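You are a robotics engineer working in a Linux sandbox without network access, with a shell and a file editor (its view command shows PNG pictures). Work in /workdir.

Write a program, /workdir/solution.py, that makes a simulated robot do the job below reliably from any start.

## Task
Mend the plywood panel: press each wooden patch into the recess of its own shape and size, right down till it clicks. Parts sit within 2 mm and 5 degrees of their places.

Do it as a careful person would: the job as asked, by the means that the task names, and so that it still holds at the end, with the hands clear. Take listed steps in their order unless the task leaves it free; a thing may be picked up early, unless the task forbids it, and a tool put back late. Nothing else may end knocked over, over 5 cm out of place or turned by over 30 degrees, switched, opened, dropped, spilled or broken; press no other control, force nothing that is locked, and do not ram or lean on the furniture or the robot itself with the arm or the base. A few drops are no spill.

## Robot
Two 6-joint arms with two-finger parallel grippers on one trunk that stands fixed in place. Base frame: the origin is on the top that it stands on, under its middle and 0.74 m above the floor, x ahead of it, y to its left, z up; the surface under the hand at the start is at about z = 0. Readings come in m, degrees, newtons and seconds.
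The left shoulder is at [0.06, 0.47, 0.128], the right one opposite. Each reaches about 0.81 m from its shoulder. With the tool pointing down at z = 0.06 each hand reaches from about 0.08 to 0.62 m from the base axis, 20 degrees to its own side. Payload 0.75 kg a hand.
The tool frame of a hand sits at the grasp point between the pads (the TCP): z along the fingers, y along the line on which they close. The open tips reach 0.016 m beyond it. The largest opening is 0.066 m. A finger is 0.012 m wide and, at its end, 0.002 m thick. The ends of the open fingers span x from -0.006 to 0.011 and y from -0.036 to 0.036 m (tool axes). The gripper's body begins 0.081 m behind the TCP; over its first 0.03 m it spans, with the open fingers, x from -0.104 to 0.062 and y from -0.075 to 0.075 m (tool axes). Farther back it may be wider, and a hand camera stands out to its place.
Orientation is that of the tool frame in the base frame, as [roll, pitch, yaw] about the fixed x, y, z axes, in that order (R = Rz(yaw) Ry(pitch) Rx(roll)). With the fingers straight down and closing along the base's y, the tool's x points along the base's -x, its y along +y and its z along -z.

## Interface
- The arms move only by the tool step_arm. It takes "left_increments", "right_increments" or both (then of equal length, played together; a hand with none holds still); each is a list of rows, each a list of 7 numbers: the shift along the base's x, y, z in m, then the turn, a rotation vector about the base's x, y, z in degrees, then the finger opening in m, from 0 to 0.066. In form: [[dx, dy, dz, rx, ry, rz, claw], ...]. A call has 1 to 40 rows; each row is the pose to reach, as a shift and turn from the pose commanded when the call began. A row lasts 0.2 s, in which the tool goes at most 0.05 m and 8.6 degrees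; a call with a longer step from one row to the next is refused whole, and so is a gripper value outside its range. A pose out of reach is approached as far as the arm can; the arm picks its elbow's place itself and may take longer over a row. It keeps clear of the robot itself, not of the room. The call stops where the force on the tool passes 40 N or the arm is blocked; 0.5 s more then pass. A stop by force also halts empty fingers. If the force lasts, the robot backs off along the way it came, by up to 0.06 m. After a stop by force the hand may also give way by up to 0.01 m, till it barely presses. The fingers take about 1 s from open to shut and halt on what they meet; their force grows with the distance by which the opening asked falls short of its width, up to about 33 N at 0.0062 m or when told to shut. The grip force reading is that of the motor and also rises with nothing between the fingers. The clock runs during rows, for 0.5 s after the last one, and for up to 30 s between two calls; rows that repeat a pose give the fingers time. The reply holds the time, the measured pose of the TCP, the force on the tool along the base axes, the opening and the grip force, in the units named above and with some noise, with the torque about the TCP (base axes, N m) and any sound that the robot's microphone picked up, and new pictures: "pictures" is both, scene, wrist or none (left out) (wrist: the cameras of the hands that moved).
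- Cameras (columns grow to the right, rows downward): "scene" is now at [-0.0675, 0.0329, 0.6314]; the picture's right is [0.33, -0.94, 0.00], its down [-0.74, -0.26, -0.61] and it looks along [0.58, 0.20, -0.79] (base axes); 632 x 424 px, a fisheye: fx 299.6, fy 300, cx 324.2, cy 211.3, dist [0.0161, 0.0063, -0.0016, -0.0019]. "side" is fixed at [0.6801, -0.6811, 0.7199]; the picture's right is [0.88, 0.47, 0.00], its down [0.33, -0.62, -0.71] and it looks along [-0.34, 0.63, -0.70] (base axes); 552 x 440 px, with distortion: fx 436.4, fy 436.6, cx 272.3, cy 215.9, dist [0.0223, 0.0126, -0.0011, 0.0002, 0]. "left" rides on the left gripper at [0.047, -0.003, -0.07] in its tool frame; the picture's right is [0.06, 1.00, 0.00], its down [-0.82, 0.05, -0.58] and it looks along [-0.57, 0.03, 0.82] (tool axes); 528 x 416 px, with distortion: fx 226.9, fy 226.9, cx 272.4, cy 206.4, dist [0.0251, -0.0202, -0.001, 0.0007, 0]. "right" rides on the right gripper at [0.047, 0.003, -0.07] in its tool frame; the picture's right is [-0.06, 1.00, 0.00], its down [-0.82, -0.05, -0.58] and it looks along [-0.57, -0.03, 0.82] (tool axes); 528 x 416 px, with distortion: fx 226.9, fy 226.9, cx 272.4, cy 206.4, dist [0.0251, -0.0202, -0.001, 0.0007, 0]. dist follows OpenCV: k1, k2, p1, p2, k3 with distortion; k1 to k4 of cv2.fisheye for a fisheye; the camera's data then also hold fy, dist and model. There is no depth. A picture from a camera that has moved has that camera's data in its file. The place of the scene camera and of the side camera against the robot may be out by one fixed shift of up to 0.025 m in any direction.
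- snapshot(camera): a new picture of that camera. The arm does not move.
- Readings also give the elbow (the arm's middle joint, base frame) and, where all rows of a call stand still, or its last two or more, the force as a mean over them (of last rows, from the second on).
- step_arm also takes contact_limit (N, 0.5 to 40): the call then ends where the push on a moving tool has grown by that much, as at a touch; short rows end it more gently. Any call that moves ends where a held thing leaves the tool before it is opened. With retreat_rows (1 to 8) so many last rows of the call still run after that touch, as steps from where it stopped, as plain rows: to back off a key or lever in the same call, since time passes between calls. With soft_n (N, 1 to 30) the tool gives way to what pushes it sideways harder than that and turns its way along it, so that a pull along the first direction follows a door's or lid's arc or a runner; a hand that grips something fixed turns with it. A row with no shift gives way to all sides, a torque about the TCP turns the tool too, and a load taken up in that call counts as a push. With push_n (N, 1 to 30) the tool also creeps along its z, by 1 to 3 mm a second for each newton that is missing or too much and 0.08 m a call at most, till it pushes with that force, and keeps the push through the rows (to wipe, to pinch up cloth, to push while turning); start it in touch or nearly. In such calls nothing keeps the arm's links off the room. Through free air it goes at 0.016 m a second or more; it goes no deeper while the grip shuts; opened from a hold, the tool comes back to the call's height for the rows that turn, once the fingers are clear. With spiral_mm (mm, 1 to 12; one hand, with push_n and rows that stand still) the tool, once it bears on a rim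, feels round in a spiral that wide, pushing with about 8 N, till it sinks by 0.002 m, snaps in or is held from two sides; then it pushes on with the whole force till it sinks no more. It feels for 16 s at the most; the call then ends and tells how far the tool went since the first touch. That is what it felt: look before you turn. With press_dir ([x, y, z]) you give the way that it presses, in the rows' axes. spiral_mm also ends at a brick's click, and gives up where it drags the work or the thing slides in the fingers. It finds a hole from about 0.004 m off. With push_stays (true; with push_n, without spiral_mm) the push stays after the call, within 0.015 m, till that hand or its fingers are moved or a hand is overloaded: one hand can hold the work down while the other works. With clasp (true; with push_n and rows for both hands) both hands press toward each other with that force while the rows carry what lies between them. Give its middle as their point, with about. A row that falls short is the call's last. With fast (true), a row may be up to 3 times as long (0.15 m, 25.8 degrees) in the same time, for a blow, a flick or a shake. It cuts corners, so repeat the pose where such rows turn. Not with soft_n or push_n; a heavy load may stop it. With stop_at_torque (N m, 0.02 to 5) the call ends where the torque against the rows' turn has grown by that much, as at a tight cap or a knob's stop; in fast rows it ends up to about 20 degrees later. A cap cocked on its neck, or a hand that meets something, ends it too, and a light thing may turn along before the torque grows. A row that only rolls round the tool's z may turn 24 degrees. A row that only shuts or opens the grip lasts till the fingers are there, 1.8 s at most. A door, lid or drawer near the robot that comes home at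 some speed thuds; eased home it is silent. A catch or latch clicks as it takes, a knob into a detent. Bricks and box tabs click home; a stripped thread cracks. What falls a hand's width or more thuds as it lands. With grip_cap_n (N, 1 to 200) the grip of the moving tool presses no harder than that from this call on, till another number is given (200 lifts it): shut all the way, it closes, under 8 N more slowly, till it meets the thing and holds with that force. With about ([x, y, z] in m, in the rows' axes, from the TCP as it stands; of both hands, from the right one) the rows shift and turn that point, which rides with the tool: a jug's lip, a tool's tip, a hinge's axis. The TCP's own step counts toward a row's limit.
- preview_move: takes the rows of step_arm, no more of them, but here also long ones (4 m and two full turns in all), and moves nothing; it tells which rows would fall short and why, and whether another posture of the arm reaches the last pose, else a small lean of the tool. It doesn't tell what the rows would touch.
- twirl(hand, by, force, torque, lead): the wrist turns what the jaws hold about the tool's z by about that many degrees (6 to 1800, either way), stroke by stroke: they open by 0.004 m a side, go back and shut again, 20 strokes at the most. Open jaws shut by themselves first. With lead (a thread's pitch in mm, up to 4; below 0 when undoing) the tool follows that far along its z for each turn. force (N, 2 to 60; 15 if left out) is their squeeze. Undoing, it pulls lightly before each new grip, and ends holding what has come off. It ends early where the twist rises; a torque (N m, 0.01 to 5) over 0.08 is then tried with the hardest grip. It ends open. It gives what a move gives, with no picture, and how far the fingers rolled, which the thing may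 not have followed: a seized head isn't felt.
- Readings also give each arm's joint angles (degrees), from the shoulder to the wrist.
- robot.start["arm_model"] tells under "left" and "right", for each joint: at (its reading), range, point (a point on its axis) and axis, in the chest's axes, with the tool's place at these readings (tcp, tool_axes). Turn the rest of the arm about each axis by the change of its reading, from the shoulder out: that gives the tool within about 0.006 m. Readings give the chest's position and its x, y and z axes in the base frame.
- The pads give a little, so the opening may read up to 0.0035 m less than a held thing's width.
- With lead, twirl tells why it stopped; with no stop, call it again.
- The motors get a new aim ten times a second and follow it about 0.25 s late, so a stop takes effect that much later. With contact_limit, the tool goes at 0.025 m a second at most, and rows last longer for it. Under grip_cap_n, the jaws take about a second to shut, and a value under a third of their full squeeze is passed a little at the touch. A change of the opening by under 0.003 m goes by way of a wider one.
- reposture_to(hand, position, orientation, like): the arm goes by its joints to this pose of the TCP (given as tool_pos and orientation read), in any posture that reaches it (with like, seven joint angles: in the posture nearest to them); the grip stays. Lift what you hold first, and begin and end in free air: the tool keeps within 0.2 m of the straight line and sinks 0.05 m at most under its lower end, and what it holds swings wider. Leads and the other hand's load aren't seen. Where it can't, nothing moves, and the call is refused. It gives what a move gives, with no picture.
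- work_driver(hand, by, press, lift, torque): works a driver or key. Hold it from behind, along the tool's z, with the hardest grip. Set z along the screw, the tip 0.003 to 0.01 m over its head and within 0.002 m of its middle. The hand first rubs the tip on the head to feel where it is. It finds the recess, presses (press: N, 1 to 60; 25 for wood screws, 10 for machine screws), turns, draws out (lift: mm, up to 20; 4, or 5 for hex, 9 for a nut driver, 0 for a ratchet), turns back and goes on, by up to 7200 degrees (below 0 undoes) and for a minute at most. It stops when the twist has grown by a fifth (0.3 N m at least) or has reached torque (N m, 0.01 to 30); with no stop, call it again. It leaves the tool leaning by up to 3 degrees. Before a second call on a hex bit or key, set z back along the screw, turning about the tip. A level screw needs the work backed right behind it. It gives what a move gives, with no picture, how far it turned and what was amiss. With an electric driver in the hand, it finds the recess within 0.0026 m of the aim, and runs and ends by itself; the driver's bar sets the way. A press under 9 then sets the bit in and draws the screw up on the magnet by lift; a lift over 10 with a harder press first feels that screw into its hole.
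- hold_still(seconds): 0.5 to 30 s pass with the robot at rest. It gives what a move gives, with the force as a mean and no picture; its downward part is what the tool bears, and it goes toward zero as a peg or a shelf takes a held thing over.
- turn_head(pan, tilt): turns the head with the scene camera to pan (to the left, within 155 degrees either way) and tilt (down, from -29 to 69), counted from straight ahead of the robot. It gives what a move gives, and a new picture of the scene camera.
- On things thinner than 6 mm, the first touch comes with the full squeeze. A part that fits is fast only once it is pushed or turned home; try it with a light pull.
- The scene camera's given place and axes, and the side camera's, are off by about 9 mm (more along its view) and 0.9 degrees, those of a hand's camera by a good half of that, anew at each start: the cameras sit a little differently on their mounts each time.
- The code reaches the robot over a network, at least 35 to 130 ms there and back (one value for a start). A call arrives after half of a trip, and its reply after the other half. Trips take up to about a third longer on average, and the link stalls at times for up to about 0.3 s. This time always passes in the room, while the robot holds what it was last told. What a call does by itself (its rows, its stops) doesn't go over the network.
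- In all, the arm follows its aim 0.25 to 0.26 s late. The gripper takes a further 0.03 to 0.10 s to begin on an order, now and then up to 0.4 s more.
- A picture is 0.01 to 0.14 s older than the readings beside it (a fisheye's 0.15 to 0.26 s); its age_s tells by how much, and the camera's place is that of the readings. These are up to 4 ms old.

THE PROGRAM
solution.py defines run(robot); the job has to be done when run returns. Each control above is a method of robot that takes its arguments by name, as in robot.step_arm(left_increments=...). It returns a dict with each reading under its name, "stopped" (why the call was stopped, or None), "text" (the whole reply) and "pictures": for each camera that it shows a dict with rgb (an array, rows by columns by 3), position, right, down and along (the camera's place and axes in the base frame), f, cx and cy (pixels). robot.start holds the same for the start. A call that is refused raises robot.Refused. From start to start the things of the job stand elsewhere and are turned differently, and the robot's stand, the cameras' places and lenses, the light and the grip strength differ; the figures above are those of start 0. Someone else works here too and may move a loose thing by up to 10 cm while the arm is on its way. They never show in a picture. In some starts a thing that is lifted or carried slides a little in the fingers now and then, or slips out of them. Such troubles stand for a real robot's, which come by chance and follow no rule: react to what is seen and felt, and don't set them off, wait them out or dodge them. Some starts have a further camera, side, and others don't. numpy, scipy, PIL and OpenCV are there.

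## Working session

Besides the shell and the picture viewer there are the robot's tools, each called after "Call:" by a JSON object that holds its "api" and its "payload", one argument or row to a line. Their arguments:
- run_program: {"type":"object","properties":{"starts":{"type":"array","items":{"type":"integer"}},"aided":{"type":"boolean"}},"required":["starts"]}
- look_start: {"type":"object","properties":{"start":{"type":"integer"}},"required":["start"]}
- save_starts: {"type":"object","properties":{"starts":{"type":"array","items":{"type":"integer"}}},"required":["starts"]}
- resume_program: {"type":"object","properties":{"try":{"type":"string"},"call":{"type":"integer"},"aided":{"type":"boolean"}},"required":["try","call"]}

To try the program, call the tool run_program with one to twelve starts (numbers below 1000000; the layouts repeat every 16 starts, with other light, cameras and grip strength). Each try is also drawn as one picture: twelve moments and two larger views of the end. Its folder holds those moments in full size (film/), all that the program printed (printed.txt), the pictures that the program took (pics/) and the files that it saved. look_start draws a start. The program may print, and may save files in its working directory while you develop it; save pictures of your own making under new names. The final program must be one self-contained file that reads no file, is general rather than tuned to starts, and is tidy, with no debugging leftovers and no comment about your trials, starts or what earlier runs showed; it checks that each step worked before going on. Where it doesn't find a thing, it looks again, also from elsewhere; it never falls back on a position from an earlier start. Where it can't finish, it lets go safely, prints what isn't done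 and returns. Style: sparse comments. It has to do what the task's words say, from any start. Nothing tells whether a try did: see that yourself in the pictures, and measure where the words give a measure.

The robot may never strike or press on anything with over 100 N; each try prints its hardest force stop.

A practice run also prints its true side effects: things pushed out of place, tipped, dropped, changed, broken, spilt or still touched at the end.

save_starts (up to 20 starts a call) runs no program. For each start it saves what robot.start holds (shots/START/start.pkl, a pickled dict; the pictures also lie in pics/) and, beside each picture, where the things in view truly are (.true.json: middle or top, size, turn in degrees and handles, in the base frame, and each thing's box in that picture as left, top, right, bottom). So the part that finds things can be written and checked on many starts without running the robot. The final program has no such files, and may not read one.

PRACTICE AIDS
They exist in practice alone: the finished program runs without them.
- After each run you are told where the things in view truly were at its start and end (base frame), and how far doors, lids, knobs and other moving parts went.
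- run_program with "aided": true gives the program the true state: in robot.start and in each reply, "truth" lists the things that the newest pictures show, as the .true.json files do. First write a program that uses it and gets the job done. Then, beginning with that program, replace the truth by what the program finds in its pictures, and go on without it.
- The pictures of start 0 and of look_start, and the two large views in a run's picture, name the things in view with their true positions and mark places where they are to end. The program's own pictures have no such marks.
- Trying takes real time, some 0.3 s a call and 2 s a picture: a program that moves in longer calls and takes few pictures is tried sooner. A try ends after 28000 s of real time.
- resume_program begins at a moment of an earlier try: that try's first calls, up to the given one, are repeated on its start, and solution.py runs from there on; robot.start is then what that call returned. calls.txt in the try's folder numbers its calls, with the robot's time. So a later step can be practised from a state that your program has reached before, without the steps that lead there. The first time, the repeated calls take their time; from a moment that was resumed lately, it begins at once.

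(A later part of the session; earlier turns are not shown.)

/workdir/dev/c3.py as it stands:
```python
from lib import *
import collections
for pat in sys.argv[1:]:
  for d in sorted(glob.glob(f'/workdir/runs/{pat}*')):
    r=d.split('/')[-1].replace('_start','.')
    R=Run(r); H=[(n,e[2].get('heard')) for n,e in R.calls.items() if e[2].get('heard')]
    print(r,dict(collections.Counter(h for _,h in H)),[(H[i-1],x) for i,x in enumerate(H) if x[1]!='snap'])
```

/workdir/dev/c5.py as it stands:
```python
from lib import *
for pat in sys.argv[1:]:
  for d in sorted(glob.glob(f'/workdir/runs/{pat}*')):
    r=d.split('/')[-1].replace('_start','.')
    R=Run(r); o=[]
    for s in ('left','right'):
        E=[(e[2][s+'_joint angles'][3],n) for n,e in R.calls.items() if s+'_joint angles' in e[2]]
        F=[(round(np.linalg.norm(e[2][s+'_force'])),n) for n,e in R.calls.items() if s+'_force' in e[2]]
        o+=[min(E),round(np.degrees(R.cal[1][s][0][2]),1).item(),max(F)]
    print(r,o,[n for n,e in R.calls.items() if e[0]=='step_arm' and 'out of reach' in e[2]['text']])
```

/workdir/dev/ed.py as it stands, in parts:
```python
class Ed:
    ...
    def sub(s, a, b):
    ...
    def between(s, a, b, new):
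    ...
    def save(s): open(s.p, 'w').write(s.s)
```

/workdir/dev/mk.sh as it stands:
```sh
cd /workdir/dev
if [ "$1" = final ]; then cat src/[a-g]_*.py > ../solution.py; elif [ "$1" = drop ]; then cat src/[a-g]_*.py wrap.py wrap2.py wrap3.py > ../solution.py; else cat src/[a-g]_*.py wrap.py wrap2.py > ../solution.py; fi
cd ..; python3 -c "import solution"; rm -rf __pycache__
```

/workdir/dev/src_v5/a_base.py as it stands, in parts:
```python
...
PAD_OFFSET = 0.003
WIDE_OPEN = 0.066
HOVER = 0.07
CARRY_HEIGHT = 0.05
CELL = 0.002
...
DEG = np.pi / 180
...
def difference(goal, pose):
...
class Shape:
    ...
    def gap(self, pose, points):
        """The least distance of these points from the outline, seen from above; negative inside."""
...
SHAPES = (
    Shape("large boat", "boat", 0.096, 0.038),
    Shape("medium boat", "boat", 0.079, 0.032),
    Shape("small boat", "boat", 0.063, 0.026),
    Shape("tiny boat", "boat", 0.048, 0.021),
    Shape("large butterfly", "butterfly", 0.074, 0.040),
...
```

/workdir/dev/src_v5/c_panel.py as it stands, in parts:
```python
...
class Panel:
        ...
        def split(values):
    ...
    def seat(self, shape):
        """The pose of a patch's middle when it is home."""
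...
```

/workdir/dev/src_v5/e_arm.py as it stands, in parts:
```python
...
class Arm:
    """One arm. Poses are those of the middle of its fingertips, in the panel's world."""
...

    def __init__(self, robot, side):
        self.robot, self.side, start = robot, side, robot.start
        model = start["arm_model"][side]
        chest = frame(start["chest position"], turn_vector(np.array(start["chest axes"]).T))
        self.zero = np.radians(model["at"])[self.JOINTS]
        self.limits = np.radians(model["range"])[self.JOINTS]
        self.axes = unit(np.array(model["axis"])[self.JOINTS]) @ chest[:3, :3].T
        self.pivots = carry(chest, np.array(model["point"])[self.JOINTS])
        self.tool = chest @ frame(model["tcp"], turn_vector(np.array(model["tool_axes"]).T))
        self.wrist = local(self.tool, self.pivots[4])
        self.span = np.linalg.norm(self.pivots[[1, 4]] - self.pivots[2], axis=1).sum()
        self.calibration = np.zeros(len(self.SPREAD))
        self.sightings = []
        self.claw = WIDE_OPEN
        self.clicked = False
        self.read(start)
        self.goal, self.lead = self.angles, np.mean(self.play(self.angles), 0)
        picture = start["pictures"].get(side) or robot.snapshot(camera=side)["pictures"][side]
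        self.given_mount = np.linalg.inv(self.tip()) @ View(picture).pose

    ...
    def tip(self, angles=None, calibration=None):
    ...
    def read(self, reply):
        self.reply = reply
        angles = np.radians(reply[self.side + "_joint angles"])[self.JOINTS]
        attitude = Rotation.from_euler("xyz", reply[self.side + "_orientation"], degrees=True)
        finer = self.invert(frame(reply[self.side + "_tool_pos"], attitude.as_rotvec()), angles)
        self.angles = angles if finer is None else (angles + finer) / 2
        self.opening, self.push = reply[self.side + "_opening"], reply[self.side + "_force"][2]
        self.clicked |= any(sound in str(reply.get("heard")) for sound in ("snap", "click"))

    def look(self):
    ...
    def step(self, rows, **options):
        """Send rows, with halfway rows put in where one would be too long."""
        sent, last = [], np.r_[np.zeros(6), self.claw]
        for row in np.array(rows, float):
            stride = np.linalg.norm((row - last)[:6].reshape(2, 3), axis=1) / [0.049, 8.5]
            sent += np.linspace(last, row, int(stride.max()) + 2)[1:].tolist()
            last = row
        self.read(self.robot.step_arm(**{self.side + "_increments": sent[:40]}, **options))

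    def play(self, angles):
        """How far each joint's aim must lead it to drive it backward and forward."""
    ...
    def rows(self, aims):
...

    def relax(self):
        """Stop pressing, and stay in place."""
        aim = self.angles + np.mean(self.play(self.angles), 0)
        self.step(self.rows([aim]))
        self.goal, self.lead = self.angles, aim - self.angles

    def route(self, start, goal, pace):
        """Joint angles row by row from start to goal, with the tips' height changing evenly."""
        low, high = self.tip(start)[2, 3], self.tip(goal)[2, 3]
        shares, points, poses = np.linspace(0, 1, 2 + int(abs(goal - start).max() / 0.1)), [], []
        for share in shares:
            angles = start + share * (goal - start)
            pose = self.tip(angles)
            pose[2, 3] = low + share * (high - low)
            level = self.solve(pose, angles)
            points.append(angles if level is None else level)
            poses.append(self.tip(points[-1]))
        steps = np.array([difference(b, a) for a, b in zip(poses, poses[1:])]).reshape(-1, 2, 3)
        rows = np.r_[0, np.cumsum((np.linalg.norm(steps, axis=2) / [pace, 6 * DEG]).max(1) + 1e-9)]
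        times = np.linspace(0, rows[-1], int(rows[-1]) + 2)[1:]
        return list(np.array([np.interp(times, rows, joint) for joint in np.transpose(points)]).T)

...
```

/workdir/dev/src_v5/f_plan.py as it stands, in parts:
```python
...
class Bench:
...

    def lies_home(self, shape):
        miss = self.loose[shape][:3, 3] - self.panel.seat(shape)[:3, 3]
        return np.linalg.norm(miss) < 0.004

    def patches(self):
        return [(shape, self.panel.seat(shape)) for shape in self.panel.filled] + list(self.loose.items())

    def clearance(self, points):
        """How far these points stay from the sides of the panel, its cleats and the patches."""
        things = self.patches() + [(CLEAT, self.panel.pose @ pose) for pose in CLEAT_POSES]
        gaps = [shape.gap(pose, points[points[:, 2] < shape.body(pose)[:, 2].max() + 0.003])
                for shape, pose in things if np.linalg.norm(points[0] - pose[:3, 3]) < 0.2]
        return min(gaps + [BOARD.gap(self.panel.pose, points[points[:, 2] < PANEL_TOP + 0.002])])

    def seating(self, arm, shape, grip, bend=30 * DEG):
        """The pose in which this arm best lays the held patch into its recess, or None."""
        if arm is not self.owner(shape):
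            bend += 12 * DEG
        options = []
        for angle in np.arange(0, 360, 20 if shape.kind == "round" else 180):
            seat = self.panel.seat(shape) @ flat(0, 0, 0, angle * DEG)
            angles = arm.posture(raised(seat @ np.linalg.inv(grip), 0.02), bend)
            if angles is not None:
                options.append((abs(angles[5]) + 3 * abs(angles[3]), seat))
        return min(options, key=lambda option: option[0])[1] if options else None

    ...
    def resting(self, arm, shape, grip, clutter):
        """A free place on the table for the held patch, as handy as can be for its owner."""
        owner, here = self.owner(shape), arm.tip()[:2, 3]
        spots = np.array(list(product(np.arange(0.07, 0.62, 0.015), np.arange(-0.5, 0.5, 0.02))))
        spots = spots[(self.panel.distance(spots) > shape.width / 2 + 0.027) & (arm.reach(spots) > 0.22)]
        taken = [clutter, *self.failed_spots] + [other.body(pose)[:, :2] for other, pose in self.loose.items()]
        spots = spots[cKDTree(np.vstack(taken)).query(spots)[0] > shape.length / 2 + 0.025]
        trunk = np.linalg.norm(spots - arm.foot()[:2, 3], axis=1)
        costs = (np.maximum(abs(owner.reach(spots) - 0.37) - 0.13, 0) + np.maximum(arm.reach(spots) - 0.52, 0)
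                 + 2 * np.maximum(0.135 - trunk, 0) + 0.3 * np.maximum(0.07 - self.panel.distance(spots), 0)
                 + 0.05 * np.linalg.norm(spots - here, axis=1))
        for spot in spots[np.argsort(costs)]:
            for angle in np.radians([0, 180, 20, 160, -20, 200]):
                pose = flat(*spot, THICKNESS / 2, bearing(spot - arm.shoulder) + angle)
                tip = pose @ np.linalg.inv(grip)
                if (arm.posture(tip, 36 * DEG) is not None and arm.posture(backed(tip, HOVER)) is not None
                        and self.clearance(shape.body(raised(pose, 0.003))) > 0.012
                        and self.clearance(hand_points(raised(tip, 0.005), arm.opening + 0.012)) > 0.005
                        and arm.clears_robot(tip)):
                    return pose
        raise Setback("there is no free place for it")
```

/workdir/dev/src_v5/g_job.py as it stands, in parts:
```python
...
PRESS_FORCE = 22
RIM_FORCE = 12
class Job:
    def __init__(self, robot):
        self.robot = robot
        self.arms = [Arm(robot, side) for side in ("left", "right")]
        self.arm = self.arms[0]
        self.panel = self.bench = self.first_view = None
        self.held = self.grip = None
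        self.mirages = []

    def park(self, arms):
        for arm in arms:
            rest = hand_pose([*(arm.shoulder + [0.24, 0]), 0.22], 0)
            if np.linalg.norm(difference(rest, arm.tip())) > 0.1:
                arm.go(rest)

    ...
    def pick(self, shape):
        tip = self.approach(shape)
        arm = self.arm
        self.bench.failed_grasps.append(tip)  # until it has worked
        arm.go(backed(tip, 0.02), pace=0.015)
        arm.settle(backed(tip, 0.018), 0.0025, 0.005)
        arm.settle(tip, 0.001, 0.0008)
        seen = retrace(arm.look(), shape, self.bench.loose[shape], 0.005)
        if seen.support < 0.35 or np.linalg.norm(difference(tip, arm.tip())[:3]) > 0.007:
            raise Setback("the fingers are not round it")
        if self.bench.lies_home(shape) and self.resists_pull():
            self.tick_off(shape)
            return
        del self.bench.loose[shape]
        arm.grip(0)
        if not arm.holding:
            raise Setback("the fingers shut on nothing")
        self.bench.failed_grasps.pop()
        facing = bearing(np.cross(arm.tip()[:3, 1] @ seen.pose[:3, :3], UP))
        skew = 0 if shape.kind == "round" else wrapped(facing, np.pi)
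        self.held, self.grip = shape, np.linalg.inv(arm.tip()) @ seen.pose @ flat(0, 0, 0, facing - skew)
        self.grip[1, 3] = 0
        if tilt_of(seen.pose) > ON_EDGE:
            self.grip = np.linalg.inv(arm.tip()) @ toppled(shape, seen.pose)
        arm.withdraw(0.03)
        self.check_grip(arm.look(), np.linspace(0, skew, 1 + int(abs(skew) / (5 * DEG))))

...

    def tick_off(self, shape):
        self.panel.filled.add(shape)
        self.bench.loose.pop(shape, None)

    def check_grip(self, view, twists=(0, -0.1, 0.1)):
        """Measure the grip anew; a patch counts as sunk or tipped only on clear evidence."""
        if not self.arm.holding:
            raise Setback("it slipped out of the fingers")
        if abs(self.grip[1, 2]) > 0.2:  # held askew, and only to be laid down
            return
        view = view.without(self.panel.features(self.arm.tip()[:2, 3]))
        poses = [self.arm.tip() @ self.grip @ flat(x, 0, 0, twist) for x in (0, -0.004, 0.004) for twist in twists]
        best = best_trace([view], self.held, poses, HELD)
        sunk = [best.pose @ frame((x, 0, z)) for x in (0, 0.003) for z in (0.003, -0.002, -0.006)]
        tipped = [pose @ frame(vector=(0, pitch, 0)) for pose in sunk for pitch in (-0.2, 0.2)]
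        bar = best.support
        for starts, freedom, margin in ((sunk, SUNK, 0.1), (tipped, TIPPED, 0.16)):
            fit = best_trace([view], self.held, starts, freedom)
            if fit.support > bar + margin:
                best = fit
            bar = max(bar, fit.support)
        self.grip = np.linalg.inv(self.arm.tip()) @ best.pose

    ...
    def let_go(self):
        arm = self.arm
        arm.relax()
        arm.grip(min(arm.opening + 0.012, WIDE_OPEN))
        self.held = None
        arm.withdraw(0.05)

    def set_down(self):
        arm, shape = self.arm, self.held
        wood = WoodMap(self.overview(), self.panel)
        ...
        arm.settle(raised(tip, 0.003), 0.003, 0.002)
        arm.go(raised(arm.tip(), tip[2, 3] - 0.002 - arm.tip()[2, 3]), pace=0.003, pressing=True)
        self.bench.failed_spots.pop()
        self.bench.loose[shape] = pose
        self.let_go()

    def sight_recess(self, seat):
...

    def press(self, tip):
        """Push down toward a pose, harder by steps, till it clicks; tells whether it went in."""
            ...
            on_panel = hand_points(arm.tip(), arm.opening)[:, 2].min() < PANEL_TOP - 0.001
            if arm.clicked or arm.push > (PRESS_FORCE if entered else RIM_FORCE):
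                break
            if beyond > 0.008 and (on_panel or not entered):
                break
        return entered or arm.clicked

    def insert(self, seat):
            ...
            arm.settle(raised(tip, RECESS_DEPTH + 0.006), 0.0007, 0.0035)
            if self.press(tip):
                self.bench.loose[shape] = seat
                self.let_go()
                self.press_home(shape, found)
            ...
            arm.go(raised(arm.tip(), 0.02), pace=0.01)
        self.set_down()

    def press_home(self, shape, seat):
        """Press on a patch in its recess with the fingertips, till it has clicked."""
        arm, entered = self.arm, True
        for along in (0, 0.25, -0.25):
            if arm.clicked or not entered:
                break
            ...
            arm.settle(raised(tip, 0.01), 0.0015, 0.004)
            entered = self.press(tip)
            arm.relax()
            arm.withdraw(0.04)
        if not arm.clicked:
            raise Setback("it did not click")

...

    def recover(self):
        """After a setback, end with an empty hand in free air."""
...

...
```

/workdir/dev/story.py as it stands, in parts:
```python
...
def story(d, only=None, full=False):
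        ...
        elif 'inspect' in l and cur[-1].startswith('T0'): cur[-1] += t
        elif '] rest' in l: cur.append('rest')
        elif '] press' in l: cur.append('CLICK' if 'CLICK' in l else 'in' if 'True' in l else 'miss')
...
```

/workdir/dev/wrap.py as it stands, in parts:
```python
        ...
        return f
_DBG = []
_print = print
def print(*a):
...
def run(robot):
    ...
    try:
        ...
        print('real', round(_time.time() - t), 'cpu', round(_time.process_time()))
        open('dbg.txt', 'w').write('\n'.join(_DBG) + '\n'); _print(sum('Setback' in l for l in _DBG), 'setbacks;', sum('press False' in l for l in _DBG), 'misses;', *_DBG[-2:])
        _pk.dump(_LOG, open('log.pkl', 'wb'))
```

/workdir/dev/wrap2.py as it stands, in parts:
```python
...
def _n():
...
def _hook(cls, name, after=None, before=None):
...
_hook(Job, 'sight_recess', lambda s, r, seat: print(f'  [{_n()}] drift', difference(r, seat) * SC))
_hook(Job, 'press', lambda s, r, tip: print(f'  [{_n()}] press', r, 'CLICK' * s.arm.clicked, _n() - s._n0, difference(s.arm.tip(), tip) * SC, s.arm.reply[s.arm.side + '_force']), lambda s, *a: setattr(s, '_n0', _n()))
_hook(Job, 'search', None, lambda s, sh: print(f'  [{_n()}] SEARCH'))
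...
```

```bash
cd /workdir/dev && cat > e1.py <<'E'
from ed import Ed
a=Ed('a')
a.sub("WIDE_OPEN = 0.066\n","WIDE_OPEN = 0.066\nRELEASE = 0.018\n")
e=Ed('e')
e.sub('''    def __init__(self, robot, side):
        self.robot, self.side, start = robot, side, robot.start
''','''    def __init__(self, robot, side, listener):
        self.robot, self.side, self.listener, start = robot, side, listener, robot.start
''')
e.sub("        self.clicked = False\n","")
e.sub('''        self.clicked |= any(sound in str(reply.get("heard")) for sound in ("snap", "click"))
''','')
e.sub('''"_increments": sent[:40]}, **options))
''','''"_increments": sent[:40]}, **options))
        self.listener(str(self.reply.get("heard")))
''')
e.between('''    def relax(self):''','''    def route(''','''    def relax(self):
        """Stay in place and let the push die away, without starting to pull."""
        self.step(self.rows([self.angles + self.lead]))
        self.goal = self.angles

''')
f=Ed('f')
f.between('''    def lies_home(self''','''    def patches(''','''    def lies_home(self, shape):
        pose = dict(self.patches()).get(shape)
        return pose is not None and np.linalg.norm(pose[:3, 3] - self.panel.seat(shape)[:3, 3]) < 0.004

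    def mark(self, shape, fast):
        """Record that a patch is in its recess, and whether it is fast there."""
        if fast:
            self.panel.filled.add(shape)
            self.loose.pop(shape, None)
        else:
            self.panel.filled.discard(shape)
            self.loose[shape] = self.panel.seat(shape)

''')
f.sub("options.append((abs(angles[5]) + 3 * abs(angles[3]), seat))","options.append((abs(angles[5]) + 3 * abs(angles[3]) + 8 * max(45 * DEG - angles[2], 0), seat))")
f.sub("arm.opening + 0.012)) > 0.005","arm.opening + RELEASE)) > 0.003")
g=Ed('g')
g.sub("Arm(robot, side) for","Arm(robot, side, self.hear) for")
g.sub('''    def park(self, arms):''','''    def hear(self, sounds):
        """A patch snaps as it takes and pops if it comes loose again; it is the one nearest the hand."""
        balance = sounds.count("snap") + sounds.count("click") - sounds.count("pop")
        if not balance or not self.bench:
            return
        shapes = set(SHAPES) - self.panel.filled if balance > 0 else set(filter(self.bench.lies_home, SHAPES))
        hand = self.arm.tip()[None, :3, 3]
        if shapes:
            self.bench.mark(min(shapes, key=lambda shape: shape.gap(self.panel.seat(shape), hand)), balance > 0)

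    def park(self, arms):''')
g.sub('''            self.tick_off(shape)
            return
''','''            self.bench.mark(shape, fast=True)
            return
''')
g.between("    def tick_off(self","    def check_grip(","")
g.sub("arm.opening + 0.012, WIDE_OPEN","arm.opening + RELEASE, WIDE_OPEN")
g.sub("    def press(self, tip):","    def press(self, shape, tip):")
g.sub('''            if arm.clicked or arm.push > (PRESS_FORCE if entered else RIM_FORCE):
                break
            if beyond > 0.008 and (on_panel or not entered):
                break
        return entered or arm.clicked
''','''            if arm.push > (PRESS_FORCE if entered else RIM_FORCE) or beyond > 0.008 and (on_panel or not entered):
                break
        return entered
''')
g.sub('''pace=0.003, pressing=True)
            miss = difference(arm.tip(), tip)
''','''pace=0.003, pressing=True)
            if shape in self.panel.filled:
                return True
            miss = difference(arm.tip(), tip)
''')
g.sub('''            if self.press(tip):
                self.bench.loose[shape] = seat
''','''            if self.press(shape, tip):
                self.bench.mark(shape, fast=shape in self.panel.filled)
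''')
g.sub("            if arm.clicked or not entered:","            if shape in self.panel.filled or not entered:")
g.sub("entered = self.press(tip)","entered = self.press(shape, tip)")
g.sub("        if not arm.clicked:\n","        if shape not in self.panel.filled:\n")
g.between('''            self.set_down()
            return
        self.arm.clicked = False''','''    def recover(''','''            self.set_down()
        else:
            self.insert(seat)

''')
w=Ed('/workdir/dev/wrap2.py')
w.sub("lambda s, r, tip: print(f'  [{_n()}] press', r, 'CLICK' * s.arm.clicked,","lambda s, r, sh, tip: print(f'  [{_n()}] press', r, 'CLICK' * (sh in s.panel.filled),")
w.s+='''_hook(Job, 'hear', lambda s, r, x: x != 'None' and (_HEARD.append(x), x != 'snap' and print(f'  [{_n()}] HEARD', x)))
'''; w.save()
w=Ed('/workdir/dev/wrap.py')
w.sub("_DBG = []\n","_DBG = []; _HEARD = []\n")
w.sub("'misses;',","'misses;', {k: _HEARD.count(k) for k in set(_HEARD)},")
w=Ed('/workdir/dev/story.py')
w.sub("        elif '] rest' in l:","        elif 'HEARD' in l: cur.append('!' + l.split('HEARD ')[1].upper())\n        elif '] rest' in l:")
E
python3 e1.py; grep -n "clicked" src/*; sed -n '/def relax/,/def route/p' src/e_arm.py
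```

```text
src/g_job.py:289:        """Press on a patch in its recess with the fingertips, till it has clicked."""
src/g_job.py:376:    print("Not done: " + ", ".join(missing) if missing else "All patches have clicked into their recesses.")
    def relax(self):
        """Stay in place and let the push die away, without starting to pull."""
        self.step(self.rows([self.angles + self.lead]))
        self.goal = self.angles

    def route(self, start, goal, pace):
```

```bash
cd /workdir/dev && sh mk.sh
```

```text
(no output)
```

Call:
{"api": "run_program", "payload": {
  "starts": [112,113,114,115,116,117,118,119,120,122,124,127]
}}

```text
start 112: the program ran to its end; ended at 658 s after 432 calls; force stops 0; side effects: none; picture: runs/018_start112/film.png
truly, at the start (base frame, m): large boat patch middle [0.564, -0.307, 0.008], turned -31.0 degrees; small round patch middle [0.23, -0.389, 0.008], turned -51.0 degrees; small butterfly patch middle [0.275, 0.369, 0.008], turned 8.0 degrees; tiny boat patch middle [0.28, 0.276, 0.008], turned -122.0 degrees; large round patch middle [0.351, 0.288, 0.008], turned -70.0 degrees; medium round patch middle [0.574, -0.389, 0.008], turned 75.0 degrees; small boat patch middle [0.473, -0.365, 0.008], turned -111.0 degrees; medium boat patch middle [0.641, 0.06, 0.008], turned -147.0 degrees; large butterfly patch middle [0.462, 0.292, 0.008], turned 68.0 degrees; plywood panel middle [0.35, -0.08, 0.009], turned -90.0 degrees
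truly, at the end (base frame, m): large boat patch middle [0.402, 0.082, 0.02], turned 90.0 degrees; small round patch middle [0.428, -0.022, 0.02], turned 84.0 degrees; small butterfly patch middle [0.39, -0.108, 0.02], turned -90.0 degrees; tiny boat patch middle [0.432, -0.19, 0.02], turned -90.0 degrees; large round patch middle [0.392, -0.268, 0.02], turned -147.0 degrees; medium round patch middle [0.284, 0.106, 0.02], turned 176.0 degrees; small boat patch middle [0.314, 0.008, 0.02], turned -90.0 degrees; medium boat patch middle [0.28, -0.105, 0.02], turned 90.0 degrees; large butterfly patch middle [0.298, -0.232, 0.02], turned 90.0 degrees
1 setbacks; 0 misses; {'snap': 9} All patches have clicked into their recesses. real 760 cpu 24

start 113: the program ran to its end; ended at 681 s after 440 calls; force stops 0; side effects: none; picture: runs/018_start113/film.png
truly, at the start (base frame, m): large boat patch middle [0.524, -0.346, 0.008], turned -51.0 degrees; small round patch middle [0.221, -0.409, 0.008], turned -159.0 degrees; small butterfly patch middle [0.337, 0.427, 0.008], turned 37.0 degrees; tiny boat patch middle [0.185, 0.358, 0.008], turned 178.0 degrees; large round patch middle [0.508, 0.395, 0.008], turned 80.0 degrees; medium round patch middle [0.386, -0.532, 0.008], turned 56.0 degrees; small boat patch middle [0.389, -0.382, 0.008], turned 97.0 degrees; medium boat patch middle [0.562, 0.246, 0.008], turned -178.0 degrees; large butterfly patch middle [0.309, 0.32, 0.008], turned -30.0 degrees; plywood panel middle [0.3, -0.03, 0.009], turned -90.0 degrees
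truly, at the end (base frame, m): large boat patch middle [0.352, 0.133, 0.02], turned 90.0 degrees; small round patch middle [0.378, 0.029, 0.02], turned -81.0 degrees; small butterfly patch middle [0.34, -0.057, 0.02], turned -90.0 degrees; tiny boat patch middle [0.382, -0.139, 0.02], turned 91.0 degrees; large round patch middle [0.342, -0.217, 0.02], turned -50.0 degrees; medium round patch middle [0.234, 0.157, 0.02], turned 165.0 degrees; small boat patch middle [0.264, 0.059, 0.02], turned 90.0 degrees; medium boat patch middle [0.23, -0.054, 0.02], turned 90.0 degrees; large butterfly patch middle [0.248, -0.181, 0.02], turned -90.0 degrees; taped trimmings bundle middle [0.66, -0.55, 0.02], turned -89.0 degrees
0 setbacks; 1 misses; {'snap': 10, 'pop': 1} All patches have clicked into their recesses. real 745 cpu 24

start 114: the program ran to its end; ended at 659 s after 425 calls; force stops 0; side effects: none; picture: runs/018_start114/film.png
truly, at the start (base frame, m): large boat patch middle [0.487, -0.401, 0.008], turned -150.0 degrees; small round patch middle [0.295, -0.33, 0.008], turned 66.0 degrees; small butterfly patch middle [0.241, 0.448, 0.008], turned -13.0 degrees; tiny boat patch middle [0.242, 0.282, 0.008], turned -39.0 degrees; large round patch middle [0.331, 0.433, 0.008], turned 176.0 degrees; medium round patch middle [0.457, -0.482, 0.008], turned -12.0 degrees; small boat patch middle [0.344, -0.412, 0.008], turned -114.0 degrees; medium boat patch middle [0.435, 0.401, 0.008], turned 17.0 degrees; large butterfly patch middle [0.484, 0.285, 0.008], turned -8.0 degrees; plywood panel middle [0.35, -0.03, 0.009], turned -90.0 degrees
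truly, at the end (base frame, m): large boat patch middle [0.402, 0.132, 0.02], turned -90.0 degrees; small round patch middle [0.428, 0.028, 0.02], turned 150.0 degrees; small butterfly patch middle [0.39, -0.058, 0.02], turned -90.0 degrees; tiny boat patch middle [0.432, -0.14, 0.02], turned -90.0 degrees; large round patch middle [0.392, -0.218, 0.02], turned 68.0 degrees; medium round patch middle [0.284, 0.156, 0.02], turned 110.0 degrees; small boat patch middle [0.314, 0.058, 0.02], turned -90.0 degrees; medium boat patch middle [0.28, -0.055, 0.02], turned -90.0 degrees; large butterfly patch middle [0.298, -0.182, 0.02], turned -90.0 degrees
0 setbacks; 1 misses; {'snap': 9} All patches have clicked into their recesses. real 709 cpu 23

start 115: the program ran to its end; ended at 673 s after 422 calls; force stops 0; side effects: none; picture: runs/018_start115/film.png
truly, at the start (base frame, m): large boat patch middle [0.425, -0.566, 0.008], turned -175.0 degrees; small round patch middle [0.156, -0.38, 0.008], turned 176.0 degrees; small butterfly patch middle [0.198, 0.394, 0.008], turned -29.0 degrees; tiny boat patch middle [0.232, 0.239, 0.008], turned -25.0 degrees; large round patch middle [0.409, 0.283, 0.008], turned -20.0 degrees; medium round patch middle [0.332, -0.591, 0.008], turned 14.0 degrees; small boat patch middle [0.353, -0.42, 0.008], turned 140.0 degrees; medium boat patch middle [0.578, 0.186, 0.008], turned -106.0 degrees; large butterfly patch middle [0.413, 0.2, 0.008], turned -151.0 degrees; plywood panel middle [0.35, -0.13, 0.009], turned -90.0 degrees
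truly, at the end (base frame, m): large boat patch middle [0.403, 0.032, 0.02], turned -90.0 degrees; small round patch middle [0.428, -0.072, 0.02], turned 94.0 degrees; small butterfly patch middle [0.39, -0.158, 0.02], turned -90.0 degrees; tiny boat patch middle [0.432, -0.24, 0.02], turned -90.0 degrees; large round patch middle [0.392, -0.318, 0.02], turned -106.0 degrees; medium round patch middle [0.285, 0.056, 0.02], turned 122.0 degrees; small boat patch middle [0.314, -0.042, 0.02], turned -91.0 degrees; medium boat patch middle [0.28, -0.155, 0.02], turned -90.0 degrees; large butterfly patch middle [0.298, -0.282, 0.02], turned 90.0 degrees; plywood panel middle [0.35, -0.13, 0.009], turned -90.0 degrees
1 setbacks; 2 misses; {'snap': 9} All patches have clicked into their recesses. real 743 cpu 24

start 116: the program ran to its end; ended at 626 s after 391 calls; force stops 0; side effects: none; picture: runs/018_start116/film.png
truly, at the start (base frame, m): large boat patch middle [0.484, -0.417, 0.008], turned -16.0 degrees; small round patch middle [0.19, -0.394, 0.008], turned 59.0 degrees; small butterfly patch middle [0.183, 0.337, 0.008], turned 21.0 degrees; tiny boat patch middle [0.074, 0.143, 0.008], turned -80.0 degrees; large round patch middle [0.399, 0.319, 0.008], turned -155.0 degrees; medium round patch middle [0.281, -0.486, 0.008], turned -114.0 degrees; small boat patch middle [0.314, -0.386, 0.008], turned 161.0 degrees; medium boat patch middle [0.476, 0.178, 0.008], turned -118.0 degrees; large butterfly patch middle [0.356, 0.225, 0.008], turned -6.0 degrees; plywood panel middle [0.3, -0.08, 0.009], turned -90.0 degrees
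truly, at the end (base frame, m): large boat patch middle [0.352, 0.082, 0.02], turned 90.0 degrees; small round patch middle [0.378, -0.022, 0.02], turned 88.0 degrees; small butterfly patch middle [0.34, -0.108, 0.02], turned 90.0 degrees; tiny boat patch middle [0.382, -0.19, 0.02], turned -90.0 degrees; large round patch middle [0.341, -0.268, 0.02], turned 92.0 degrees; medium round patch middle [0.234, 0.106, 0.02], turned -5.0 degrees; small boat patch middle [0.264, 0.008, 0.02], turned -90.0 degrees; medium boat patch middle [0.23, -0.105, 0.02], turned -91.0 degrees; large butterfly patch middle [0.248, -0.232, 0.02], turned -90.0 degrees; taped trimmings bundle middle [0.66, -0.6, 0.02], turned -89.0 degrees; plywood panel middle [0.3, -0.08, 0.009], turned -90.0 degrees
1 setbacks; 0 misses; {'snap': 10, 'pop': 1} All patches have clicked into their recesses. real 696 cpu 22

start 117: the program ran to its end; ended at 628 s after 417 calls; force stops 0; side effects: none; picture: runs/018_start117/film.png
truly, at the start (base frame, m): large boat patch middle [0.506, -0.411, 0.008], turned 10.0 degrees; small round patch middle [0.227, -0.395, 0.008], turned 80.0 degrees; small butterfly patch middle [0.217, 0.266, 0.008], turned -154.0 degrees; tiny boat patch middle [0.206, 0.144, 0.008], turned -96.0 degrees; large round patch middle [0.413, 0.306, 0.008], turned 66.0 degrees; medium round patch middle [0.295, -0.525, 0.008], turned 20.0 degrees; small boat patch middle [0.285, -0.418, 0.008], turned -90.0 degrees; medium boat patch middle [0.513, 0.285, 0.008], turned 44.0 degrees; large butterfly patch middle [0.394, 0.207, 0.008], turned -93.0 degrees; plywood panel middle [0.35, -0.13, 0.009], turned -90.0 degrees
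truly, at the end (base frame, m): large boat patch middle [0.403, 0.031, 0.02], turned 90.0 degrees; small round patch middle [0.429, -0.073, 0.02], turned 108.0 degrees; small butterfly patch middle [0.391, -0.159, 0.02], turned 90.0 degrees; tiny boat patch middle [0.432, -0.241, 0.02], turned -90.0 degrees; large round patch middle [0.392, -0.319, 0.02], turned -47.0 degrees; medium round patch middle [0.285, 0.055, 0.02], turned 90.0 degrees; small boat patch middle [0.315, -0.043, 0.02], turned -90.0 degrees; medium boat patch middle [0.281, -0.156, 0.02], turned -90.0 degrees; large butterfly patch middle [0.298, -0.283, 0.02], turned -90.0 degrees; plywood panel middle [0.351, -0.131, 0.009], turned -90.0 degrees
0 setbacks; 0 misses; {'snap': 9} All patches have clicked into their recesses. real 751 cpu 22

start 118: the program ran to its end; ended at 710 s after 459 calls; force stops 0; side effects: none; picture: runs/018_start118/film.png
truly, at the start (base frame, m): large boat patch middle [0.629, -0.389, 0.008], turned -21.0 degrees; small round patch middle [0.185, -0.447, 0.008], turned 127.0 degrees; small butterfly patch middle [0.256, 0.414, 0.008], turned -156.0 degrees; tiny boat patch middle [0.192, 0.176, 0.008], turned 99.0 degrees; large round patch middle [0.507, 0.247, 0.008], turned -146.0 degrees; medium round patch middle [0.496, -0.569, 0.008], turned 39.0 degrees; small boat patch middle [0.526, -0.413, 0.008], turned 22.0 degrees; medium boat patch middle [0.62, 0.12, 0.008], turned -140.0 degrees; large butterfly patch middle [0.366, 0.277, 0.008], turned -87.0 degrees; plywood panel middle [0.35, -0.13, 0.009], turned -90.0 degrees
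truly, at the end (base frame, m): large boat patch middle [0.403, 0.032, 0.02], turned 90.0 degrees; small round patch middle [0.429, -0.072, 0.02], turned 94.0 degrees; small butterfly patch middle [0.39, -0.158, 0.02], turned -90.0 degrees; tiny boat patch middle [0.432, -0.24, 0.02], turned 90.0 degrees; large round patch middle [0.392, -0.318, 0.02], turned 137.0 degrees; medium round patch middle [0.285, 0.056, 0.02], turned 124.0 degrees; small boat patch middle [0.315, -0.042, 0.02], turned 90.0 degrees; medium boat patch middle [0.28, -0.155, 0.02], turned 90.0 degrees; large butterfly patch middle [0.298, -0.282, 0.02], turned -90.0 degrees; plywood panel middle [0.35, -0.13, 0.009], turned -90.0 degrees
2 setbacks; 4 misses; {'snap': 9} All patches have clicked into their recesses. real 773 cpu 28

start 119: the program ran to its end; ended at 656 s after 421 calls; force stops 0; side effects: none; picture: runs/018_start119/film.png
truly, at the start (base frame, m): large boat patch middle [0.435, -0.441, 0.008], turned -84.0 degrees; small round patch middle [0.176, -0.482, 0.008], turned -12.0 degrees; small butterfly patch middle [0.13, 0.357, 0.008], turned -50.0 degrees; tiny boat patch middle [0.276, 0.242, 0.008], turned 70.0 degrees; large round patch middle [0.332, 0.355, 0.008], turned 57.0 degrees; medium round patch middle [0.353, -0.553, 0.008], turned 102.0 degrees; small boat patch middle [0.345, -0.436, 0.008], turned -150.0 degrees; medium boat patch middle [0.59, 0.179, 0.008], turned 25.0 degrees; large butterfly patch middle [0.369, 0.232, 0.008], turned -130.0 degrees; plywood panel middle [0.35, -0.13, 0.009], turned -90.0 degrees
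truly, at the end (base frame, m): large boat patch middle [0.402, 0.032, 0.02], turned 90.0 degrees; small round patch middle [0.428, -0.072, 0.02], turned 30.0 degrees; small butterfly patch middle [0.39, -0.158, 0.02], turned 90.0 degrees; tiny boat patch middle [0.431, -0.24, 0.02], turned 90.0 degrees; large round patch middle [0.391, -0.318, 0.02], turned -46.0 degrees; medium round patch middle [0.284, 0.056, 0.02], turned -172.0 degrees; small boat patch middle [0.314, -0.042, 0.02], turned 90.0 degrees; medium boat patch middle [0.28, -0.155, 0.02], turned -90.0 degrees; large butterfly patch middle [0.297, -0.282, 0.02], turned 90.0 degrees; plywood panel middle [0.35, -0.13, 0.009], turned -90.0 degrees
1 setbacks; 0 misses; {'snap': 10, 'pop': 1} All patches have clicked into their recesses. real 713 cpu 24

start 120: the program ran to its end; ended at 680 s after 429 calls; force stops 0; side effects: none; picture: runs/018_start120/film.png
truly, at the start (base frame, m): large boat patch middle [0.371, -0.398, 0.008], turned 7.0 degrees; small round patch middle [0.228, -0.353, 0.008], turned -89.0 degrees; small butterfly patch middle [0.204, 0.407, 0.008], turned -49.0 degrees; tiny boat patch middle [0.129, 0.293, 0.008], turned -91.0 degrees; large round patch middle [0.331, 0.314, 0.008], turned 174.0 degrees; medium round patch middle [0.486, -0.527, 0.008], turned -101.0 degrees; small boat patch middle [0.141, -0.357, 0.008], turned -112.0 degrees; medium boat patch middle [0.471, 0.343, 0.008], turned 155.0 degrees; large butterfly patch middle [0.238, 0.289, 0.008], turned 134.0 degrees; plywood panel middle [0.3, -0.03, 0.009], turned -90.0 degrees
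truly, at the end (base frame, m): large boat patch middle [0.352, 0.132, 0.02], turned 90.0 degrees; small round patch middle [0.378, 0.028, 0.02], turned -31.0 degrees; small butterfly patch middle [0.34, -0.058, 0.02], turned 90.0 degrees; tiny boat patch middle [0.382, -0.14, 0.02], turned -89.0 degrees; large round patch middle [0.342, -0.218, 0.02], turned 86.0 degrees; medium round patch middle [0.234, 0.156, 0.02], turned 0.0 degrees; small boat patch middle [0.264, 0.058, 0.02], turned 90.0 degrees; medium boat patch middle [0.23, -0.055, 0.02], turned 90.0 degrees; large butterfly patch middle [0.248, -0.182, 0.02], turned 90.0 degrees; taped trimmings bundle middle [0.66, -0.55, 0.02], turned -89.0 degrees
0 setbacks; 1 misses; {'snap': 9} All patches have clicked into their recesses. real 795 cpu 23

start 122: the program ran to its end; ended at 634 s after 416 calls; force stops 0; side effects: none; picture: runs/018_start122/film.png
truly, at the start (base frame, m): large boat patch middle [0.567, -0.339, 0.008], turned 90.0 degrees; small round patch middle [0.177, -0.503, 0.008], turned 164.0 degrees; small butterfly patch middle [0.236, 0.362, 0.008], turned 164.0 degrees; tiny boat patch middle [0.096, 0.191, 0.008], turned -30.0 degrees; large round patch middle [0.392, 0.366, 0.008], turned -38.0 degrees; medium round patch middle [0.279, -0.48, 0.008], turned -156.0 degrees; small boat patch middle [0.346, -0.405, 0.008], turned -94.0 degrees; medium boat patch middle [0.594, 0.251, 0.008], turned 147.0 degrees; large butterfly patch middle [0.386, 0.245, 0.008], turned -143.0 degrees; plywood panel middle [0.3, -0.08, 0.009], turned -90.0 degrees
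truly, at the end (base frame, m): large boat patch middle [0.352, 0.082, 0.02], turned 90.0 degrees; small round patch middle [0.379, -0.022, 0.02], turned 146.0 degrees; small butterfly patch middle [0.341, -0.108, 0.02], turned 91.0 degrees; tiny boat patch middle [0.383, -0.19, 0.02], turned -89.0 degrees; large round patch middle [0.343, -0.268, 0.02], turned -160.0 degrees; medium round patch middle [0.234, 0.105, 0.02], turned -52.0 degrees; small boat patch middle [0.265, 0.007, 0.02], turned -90.0 degrees; medium boat patch middle [0.231, -0.106, 0.02], turned 90.0 degrees; large butterfly patch middle [0.249, -0.233, 0.02], turned 90.0 degrees; taped trimmings bundle middle [0.66, -0.6, 0.02], turned -89.0 degrees
0 setbacks; 1 misses; {'snap': 9} All patches have clicked into their recesses. real 720 cpu 21

start 124: the program ran to its end; ended at 652 s after 408 calls; force stops 0; side effects: none; picture: runs/018_start124/film.png
truly, at the start (base frame, m): large boat patch middle [0.447, -0.328, 0.008], turned -172.0 degrees; small round patch middle [0.108, -0.344, 0.008], turned 176.0 degrees; small butterfly patch middle [0.337, 0.425, 0.008], turned 36.0 degrees; tiny boat patch middle [0.151, 0.142, 0.008], turned -67.0 degrees; large round patch middle [0.355, 0.319, 0.008], turned -40.0 degrees; medium round patch middle [0.443, -0.446, 0.008], turned 56.0 degrees; small boat patch middle [0.3, -0.338, 0.008], turned 159.0 degrees; medium boat patch middle [0.478, 0.271, 0.008], turned 136.0 degrees; large butterfly patch middle [0.552, 0.144, 0.008], turned 179.0 degrees; plywood panel middle [0.35, -0.03, 0.009], turned -90.0 degrees
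truly, at the end (base frame, m): large boat patch middle [0.402, 0.132, 0.02], turned -90.0 degrees; small round patch middle [0.428, 0.028, 0.02], turned 5.0 degrees; small butterfly patch middle [0.39, -0.058, 0.02], turned -90.0 degrees; tiny boat patch middle [0.432, -0.14, 0.02], turned -89.0 degrees; large round patch middle [0.392, -0.218, 0.02], turned -139.0 degrees; medium round patch middle [0.284, 0.156, 0.02], turned 157.0 degrees; small boat patch middle [0.314, 0.058, 0.02], turned -90.0 degrees; medium boat patch middle [0.28, -0.055, 0.02], turned 90.0 degrees; large butterfly patch middle [0.298, -0.182, 0.02], turned 90.0 degrees
1 setbacks; 1 misses; {'snap': 9} All patches have clicked into their recesses. real 765 cpu 23

start 127: the program ran to its end; ended at 631 s after 382 calls; force stops 0; side effects: none; picture: runs/018_start127/film.png
truly, at the start (base frame, m): large boat patch middle [0.454, -0.414, 0.008], turned -102.0 degrees; small round patch middle [0.288, -0.365, 0.008], turned -50.0 degrees; small butterfly patch middle [0.164, 0.353, 0.008], turned -58.0 degrees; tiny boat patch middle [0.146, 0.146, 0.008], turned 149.0 degrees; large round patch middle [0.452, 0.228, 0.008], turned -97.0 degrees; medium round patch middle [0.424, -0.529, 0.008], turned -82.0 degrees; small boat patch middle [0.371, -0.393, 0.008], turned 32.0 degrees; medium boat patch middle [0.595, 0.23, 0.008], turned -113.0 degrees; large butterfly patch middle [0.375, 0.258, 0.008], turned 68.0 degrees; plywood panel middle [0.35, -0.08, 0.009], turned -90.0 degrees
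truly, at the end (base frame, m): large boat patch middle [0.401, 0.082, 0.02], turned -90.0 degrees; small round patch middle [0.428, -0.022, 0.02], turned -22.0 degrees; small butterfly patch middle [0.39, -0.108, 0.02], turned -90.0 degrees; tiny boat patch middle [0.432, -0.19, 0.02], turned 90.0 degrees; large round patch middle [0.392, -0.268, 0.02], turned 156.0 degrees; medium round patch middle [0.283, 0.106, 0.02], turned 19.0 degrees; small boat patch middle [0.314, 0.008, 0.02], turned 90.0 degrees; medium boat patch middle [0.28, -0.105, 0.02], turned -90.0 degrees; large butterfly patch middle [0.298, -0.232, 0.02], turned 90.0 degrees; plywood panel middle [0.35, -0.08, 0.009], turned -90.0 degrees
0 setbacks; 0 misses; {'snap': 9} All patches have clicked into their recesses. real 694 cpu 23
```

```bash
cd /workdir/dev && cp -r src src_v6 && sh mk.sh final && python3 story.py 018 | cut -c1-200; python3 c3.py 018_start113 018_start116 018_start119; python3 c5.py 018 | cut -c1-150; grep -h "press" ../runs/018*/dbg.txt | grep -v CLICK | cut -c1-110
```

```text
start112 small round |34 !the fingers are not ro |49 CLICK
start112 medium boat |73 rest |100 in CLICK
start113 medium boat |80 miss rest |120 CLICK
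start113 small boat |142 in CLICK
start113 large butterfly |171 rest |194 CLICK !POP CLICK
start114 tiny boat |79 rest |101 miss CLICK
start115 large butterfly |52 !the fingers are not ro |65 rest |91 miss CLICK
start115 tiny boat |193 rest |214 miss CLICK
start115 large round |297 rest |317 in CLICK
start116 tiny boat |80 rest |103 CLICK !POP CLICK
start116 small butterfly |342 rest !the held thing left th |366 CLICK
start117 tiny boat |62 rest |83 in CLICK
start117 medium boat |227 rest |251 in CLICK
start117 small butterfly |303 rest |327 in CLICK
start117 large round |362 rest |382 in CLICK
start118 medium boat |55 rest |80 miss CLICK
start118 large butterfly |172 rest |191 !the fingers are not ro |205 T0.69/z7/t0 CLICK
start118 large boat |233 rest |258 miss miss in miss !it did not click |319 T0.59/z25/t0 CLICK
start119 small boat |34 !the fingers are not ro |46 CLICK !POP CLICK
start119 large round |325 rest |346 in CLICK
start120 small round |121 rest |143 in CLICK
start120 small boat |218 miss rest |257 CLICK
start120 medium boat |403 in CLICK
start122 medium boat |211 miss in CLICK
start122 large round |302 rest |325 in in CLICK
start124 tiny boat |73 !the fingers are not ro |83 rest |107 CLICK
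start124 large boat |127 rest |149 miss CLICK
start127 large boat |164 rest |184 in CLICK
018.113 {'snap': 10, 'pop': 1} [((213, 'snap'), (214, 'pop'))]
018.116 {'snap': 10, 'pop': 1} [((128, 'snap'), (129, 'pop'))]
018.119 {'snap': 10, 'pop': 1} [((71, 'snap'), (72, 'pop'))]
018.112 [(25.6, 81), 0.1, (36, 85), (43.7, 66), -0.1, (34, 69)] []
018.113 [(45.5, 81), -0.8, (29, 72), (50.8, 167), 0.2, (34, 213)] []
018.114 [(35.9, 178), 0.0, (31, 168), (47.2, 1), 0.2, (24, 419)] []
018.115 [(19.5, 158), 0.1, (36, 152), (45.7, 146), 0.1, (28, 112)] []
018.116 [(63.6, 8), -0.1, (22, 231), (47.1, 213), 0.4, (34, 214)] []
018.117 [(38.9, 163), -0.4, (27, 155), (49.2, 219), 0.1, (34, 270)] []
018.118 [(30.0, 63), -0.3, (37, 61), (30.9, 235), -0.1, (34, 243)] []
018.119 [(28.2, 167), 0.2, (33, 173), (54.4, 245), -0.2, (27, 247)] []
018.120 [(49.2, 422), -0.3, (30, 423), (52.6, 1), -0.2, (25, 139)] []
018.122 [(52.0, 250), -0.7, (27, 250), (41.2, 211), 0.3, (30, 211)] []
018.124 [(48.1, 187), 0.3, (31, 192), (49.4, 249), 0.3, (28, 255)] []
018.127 [(26.9, 349), 0.2, (35, 348), (48.4, 43), 0.1, (30, 45)] []
  [122] press True  4 [ 0.46  1.15 -3.72  1.15  0.26  0.13] [-2.2, -1.4, 27.7]
  [106] press False  6 [ 0.52 -3.   -4.61 -1.46 -0.41  0.16] [2.8, -6.1, 23.9]
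  [163] press True  5 [ 0.58  2.87 -0.93  1.2  -0.15 -0.18] [-0.9, -3.2, 26.5]
  [122] press False  1 [ 1.11  0.74  3.34 -0.    0.    0.13] [0.0, 2.9, 15.3]
  [112] press False  1 [ 2.12  1.4   4.52  0.35 -0.31  0.11] [-4.2, -2.4, 28.0]
  [236] press False  1 [ 0.2   1.14  4.2   0.85 -0.02 -0.11] [1.3, -1.5, 13.5]
  [340] press True  2 [ 0.22 -0.04  0.18  0.46 -0.66 -0.15] [1.8, 1.9, 22.6]
  [108] press True  4 [ 0.84  0.08 -0.68  0.7  -0.47 -0.1 ] [-2.2, -2.3, 31.6]
  [270] press True  4 [ 0.22  0.41 -1.39  0.43 -0.08 -0.13] [-3.0, -4.1, 33.2]
  [353] press True  4 [ 0.74  1.21 -1.17  0.62  0.18 -0.42] [-3.2, -3.6, 30.8]
  [406] press True  2 [ 0.26 -0.32 -0.    0.52 -0.87  0.31] [-0.1, 1.1, 24.6]
  [97] press False  1 [ 1.    0.8   4.19  0.25 -0.05 -0.34] [-0.7, 0.7, 18.2]
  [285] press False  4 [ 0.01 -3.17 -1.99 -0.99 -0.88  0.32] [4.5, -6.6, 22.9]
  [296] press False  4 [-0.26 -3.15 -1.46 -1.54 -0.59  0.13] [3.5, -7.0, 19.8]
  [309] press True  4 [ 0.65 -0.59  0.26 -0.64 -0.25 -0.06] [1.2, -1.1, 23.2]
  [316] press False  1 [ 0.62  0.55  3.12 -0.09 -0.68  0.04] [6.1, -10.6, 20.8]
  [364] press True  2 [ 0.32  0.31  0.15  0.06 -0.35  0.32] [0.4, -0.6, 23.1]
  [164] press True  4 [ 0.27 -0.56 -1.55 -1.26 -0.48 -0.21] [2.3, -2.0, 22.6]
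  [242] press False  5 [ 0.54  3.07 -3.06  1.94 -0.42  0.34] [-1.6, -7.4, 20.9]
  [419] press True  3 [-0.   -1.34 -1.8  -0.67  0.19  0.05] [3.9, -14.8, 19.1]
  [230] press False  4 [ 0.41 -3.25  0.02 -1.28  0.13 -0.14] [2.5, -2.7, 18.4]
  [246] press True  5 [ 2.4  -1.78 -2.53 -1.46  0.05  0.12] [1.3, 0.3, 22.7]
  [352] press True  3 [ 1.74  0.8  -0.29  0.59 -0.29 -0.11] [-5.3, -1.4, 27.3]
  [359] press True  2 [ 0.1  -0.83  1.47  0.07 -0.22  0.22] [-4.2, -2.3, 26.6]
  [171] press False  1 [ 1.46 -2.01  3.45  0.05 -0.24 -0.2 ] [-0.8, 0.0, 14.0]
  [202] press True  3 [ 0.31  0.63 -0.34 -0.1  -0.08  0.03] [3.4, -4.0, 20.5]
```

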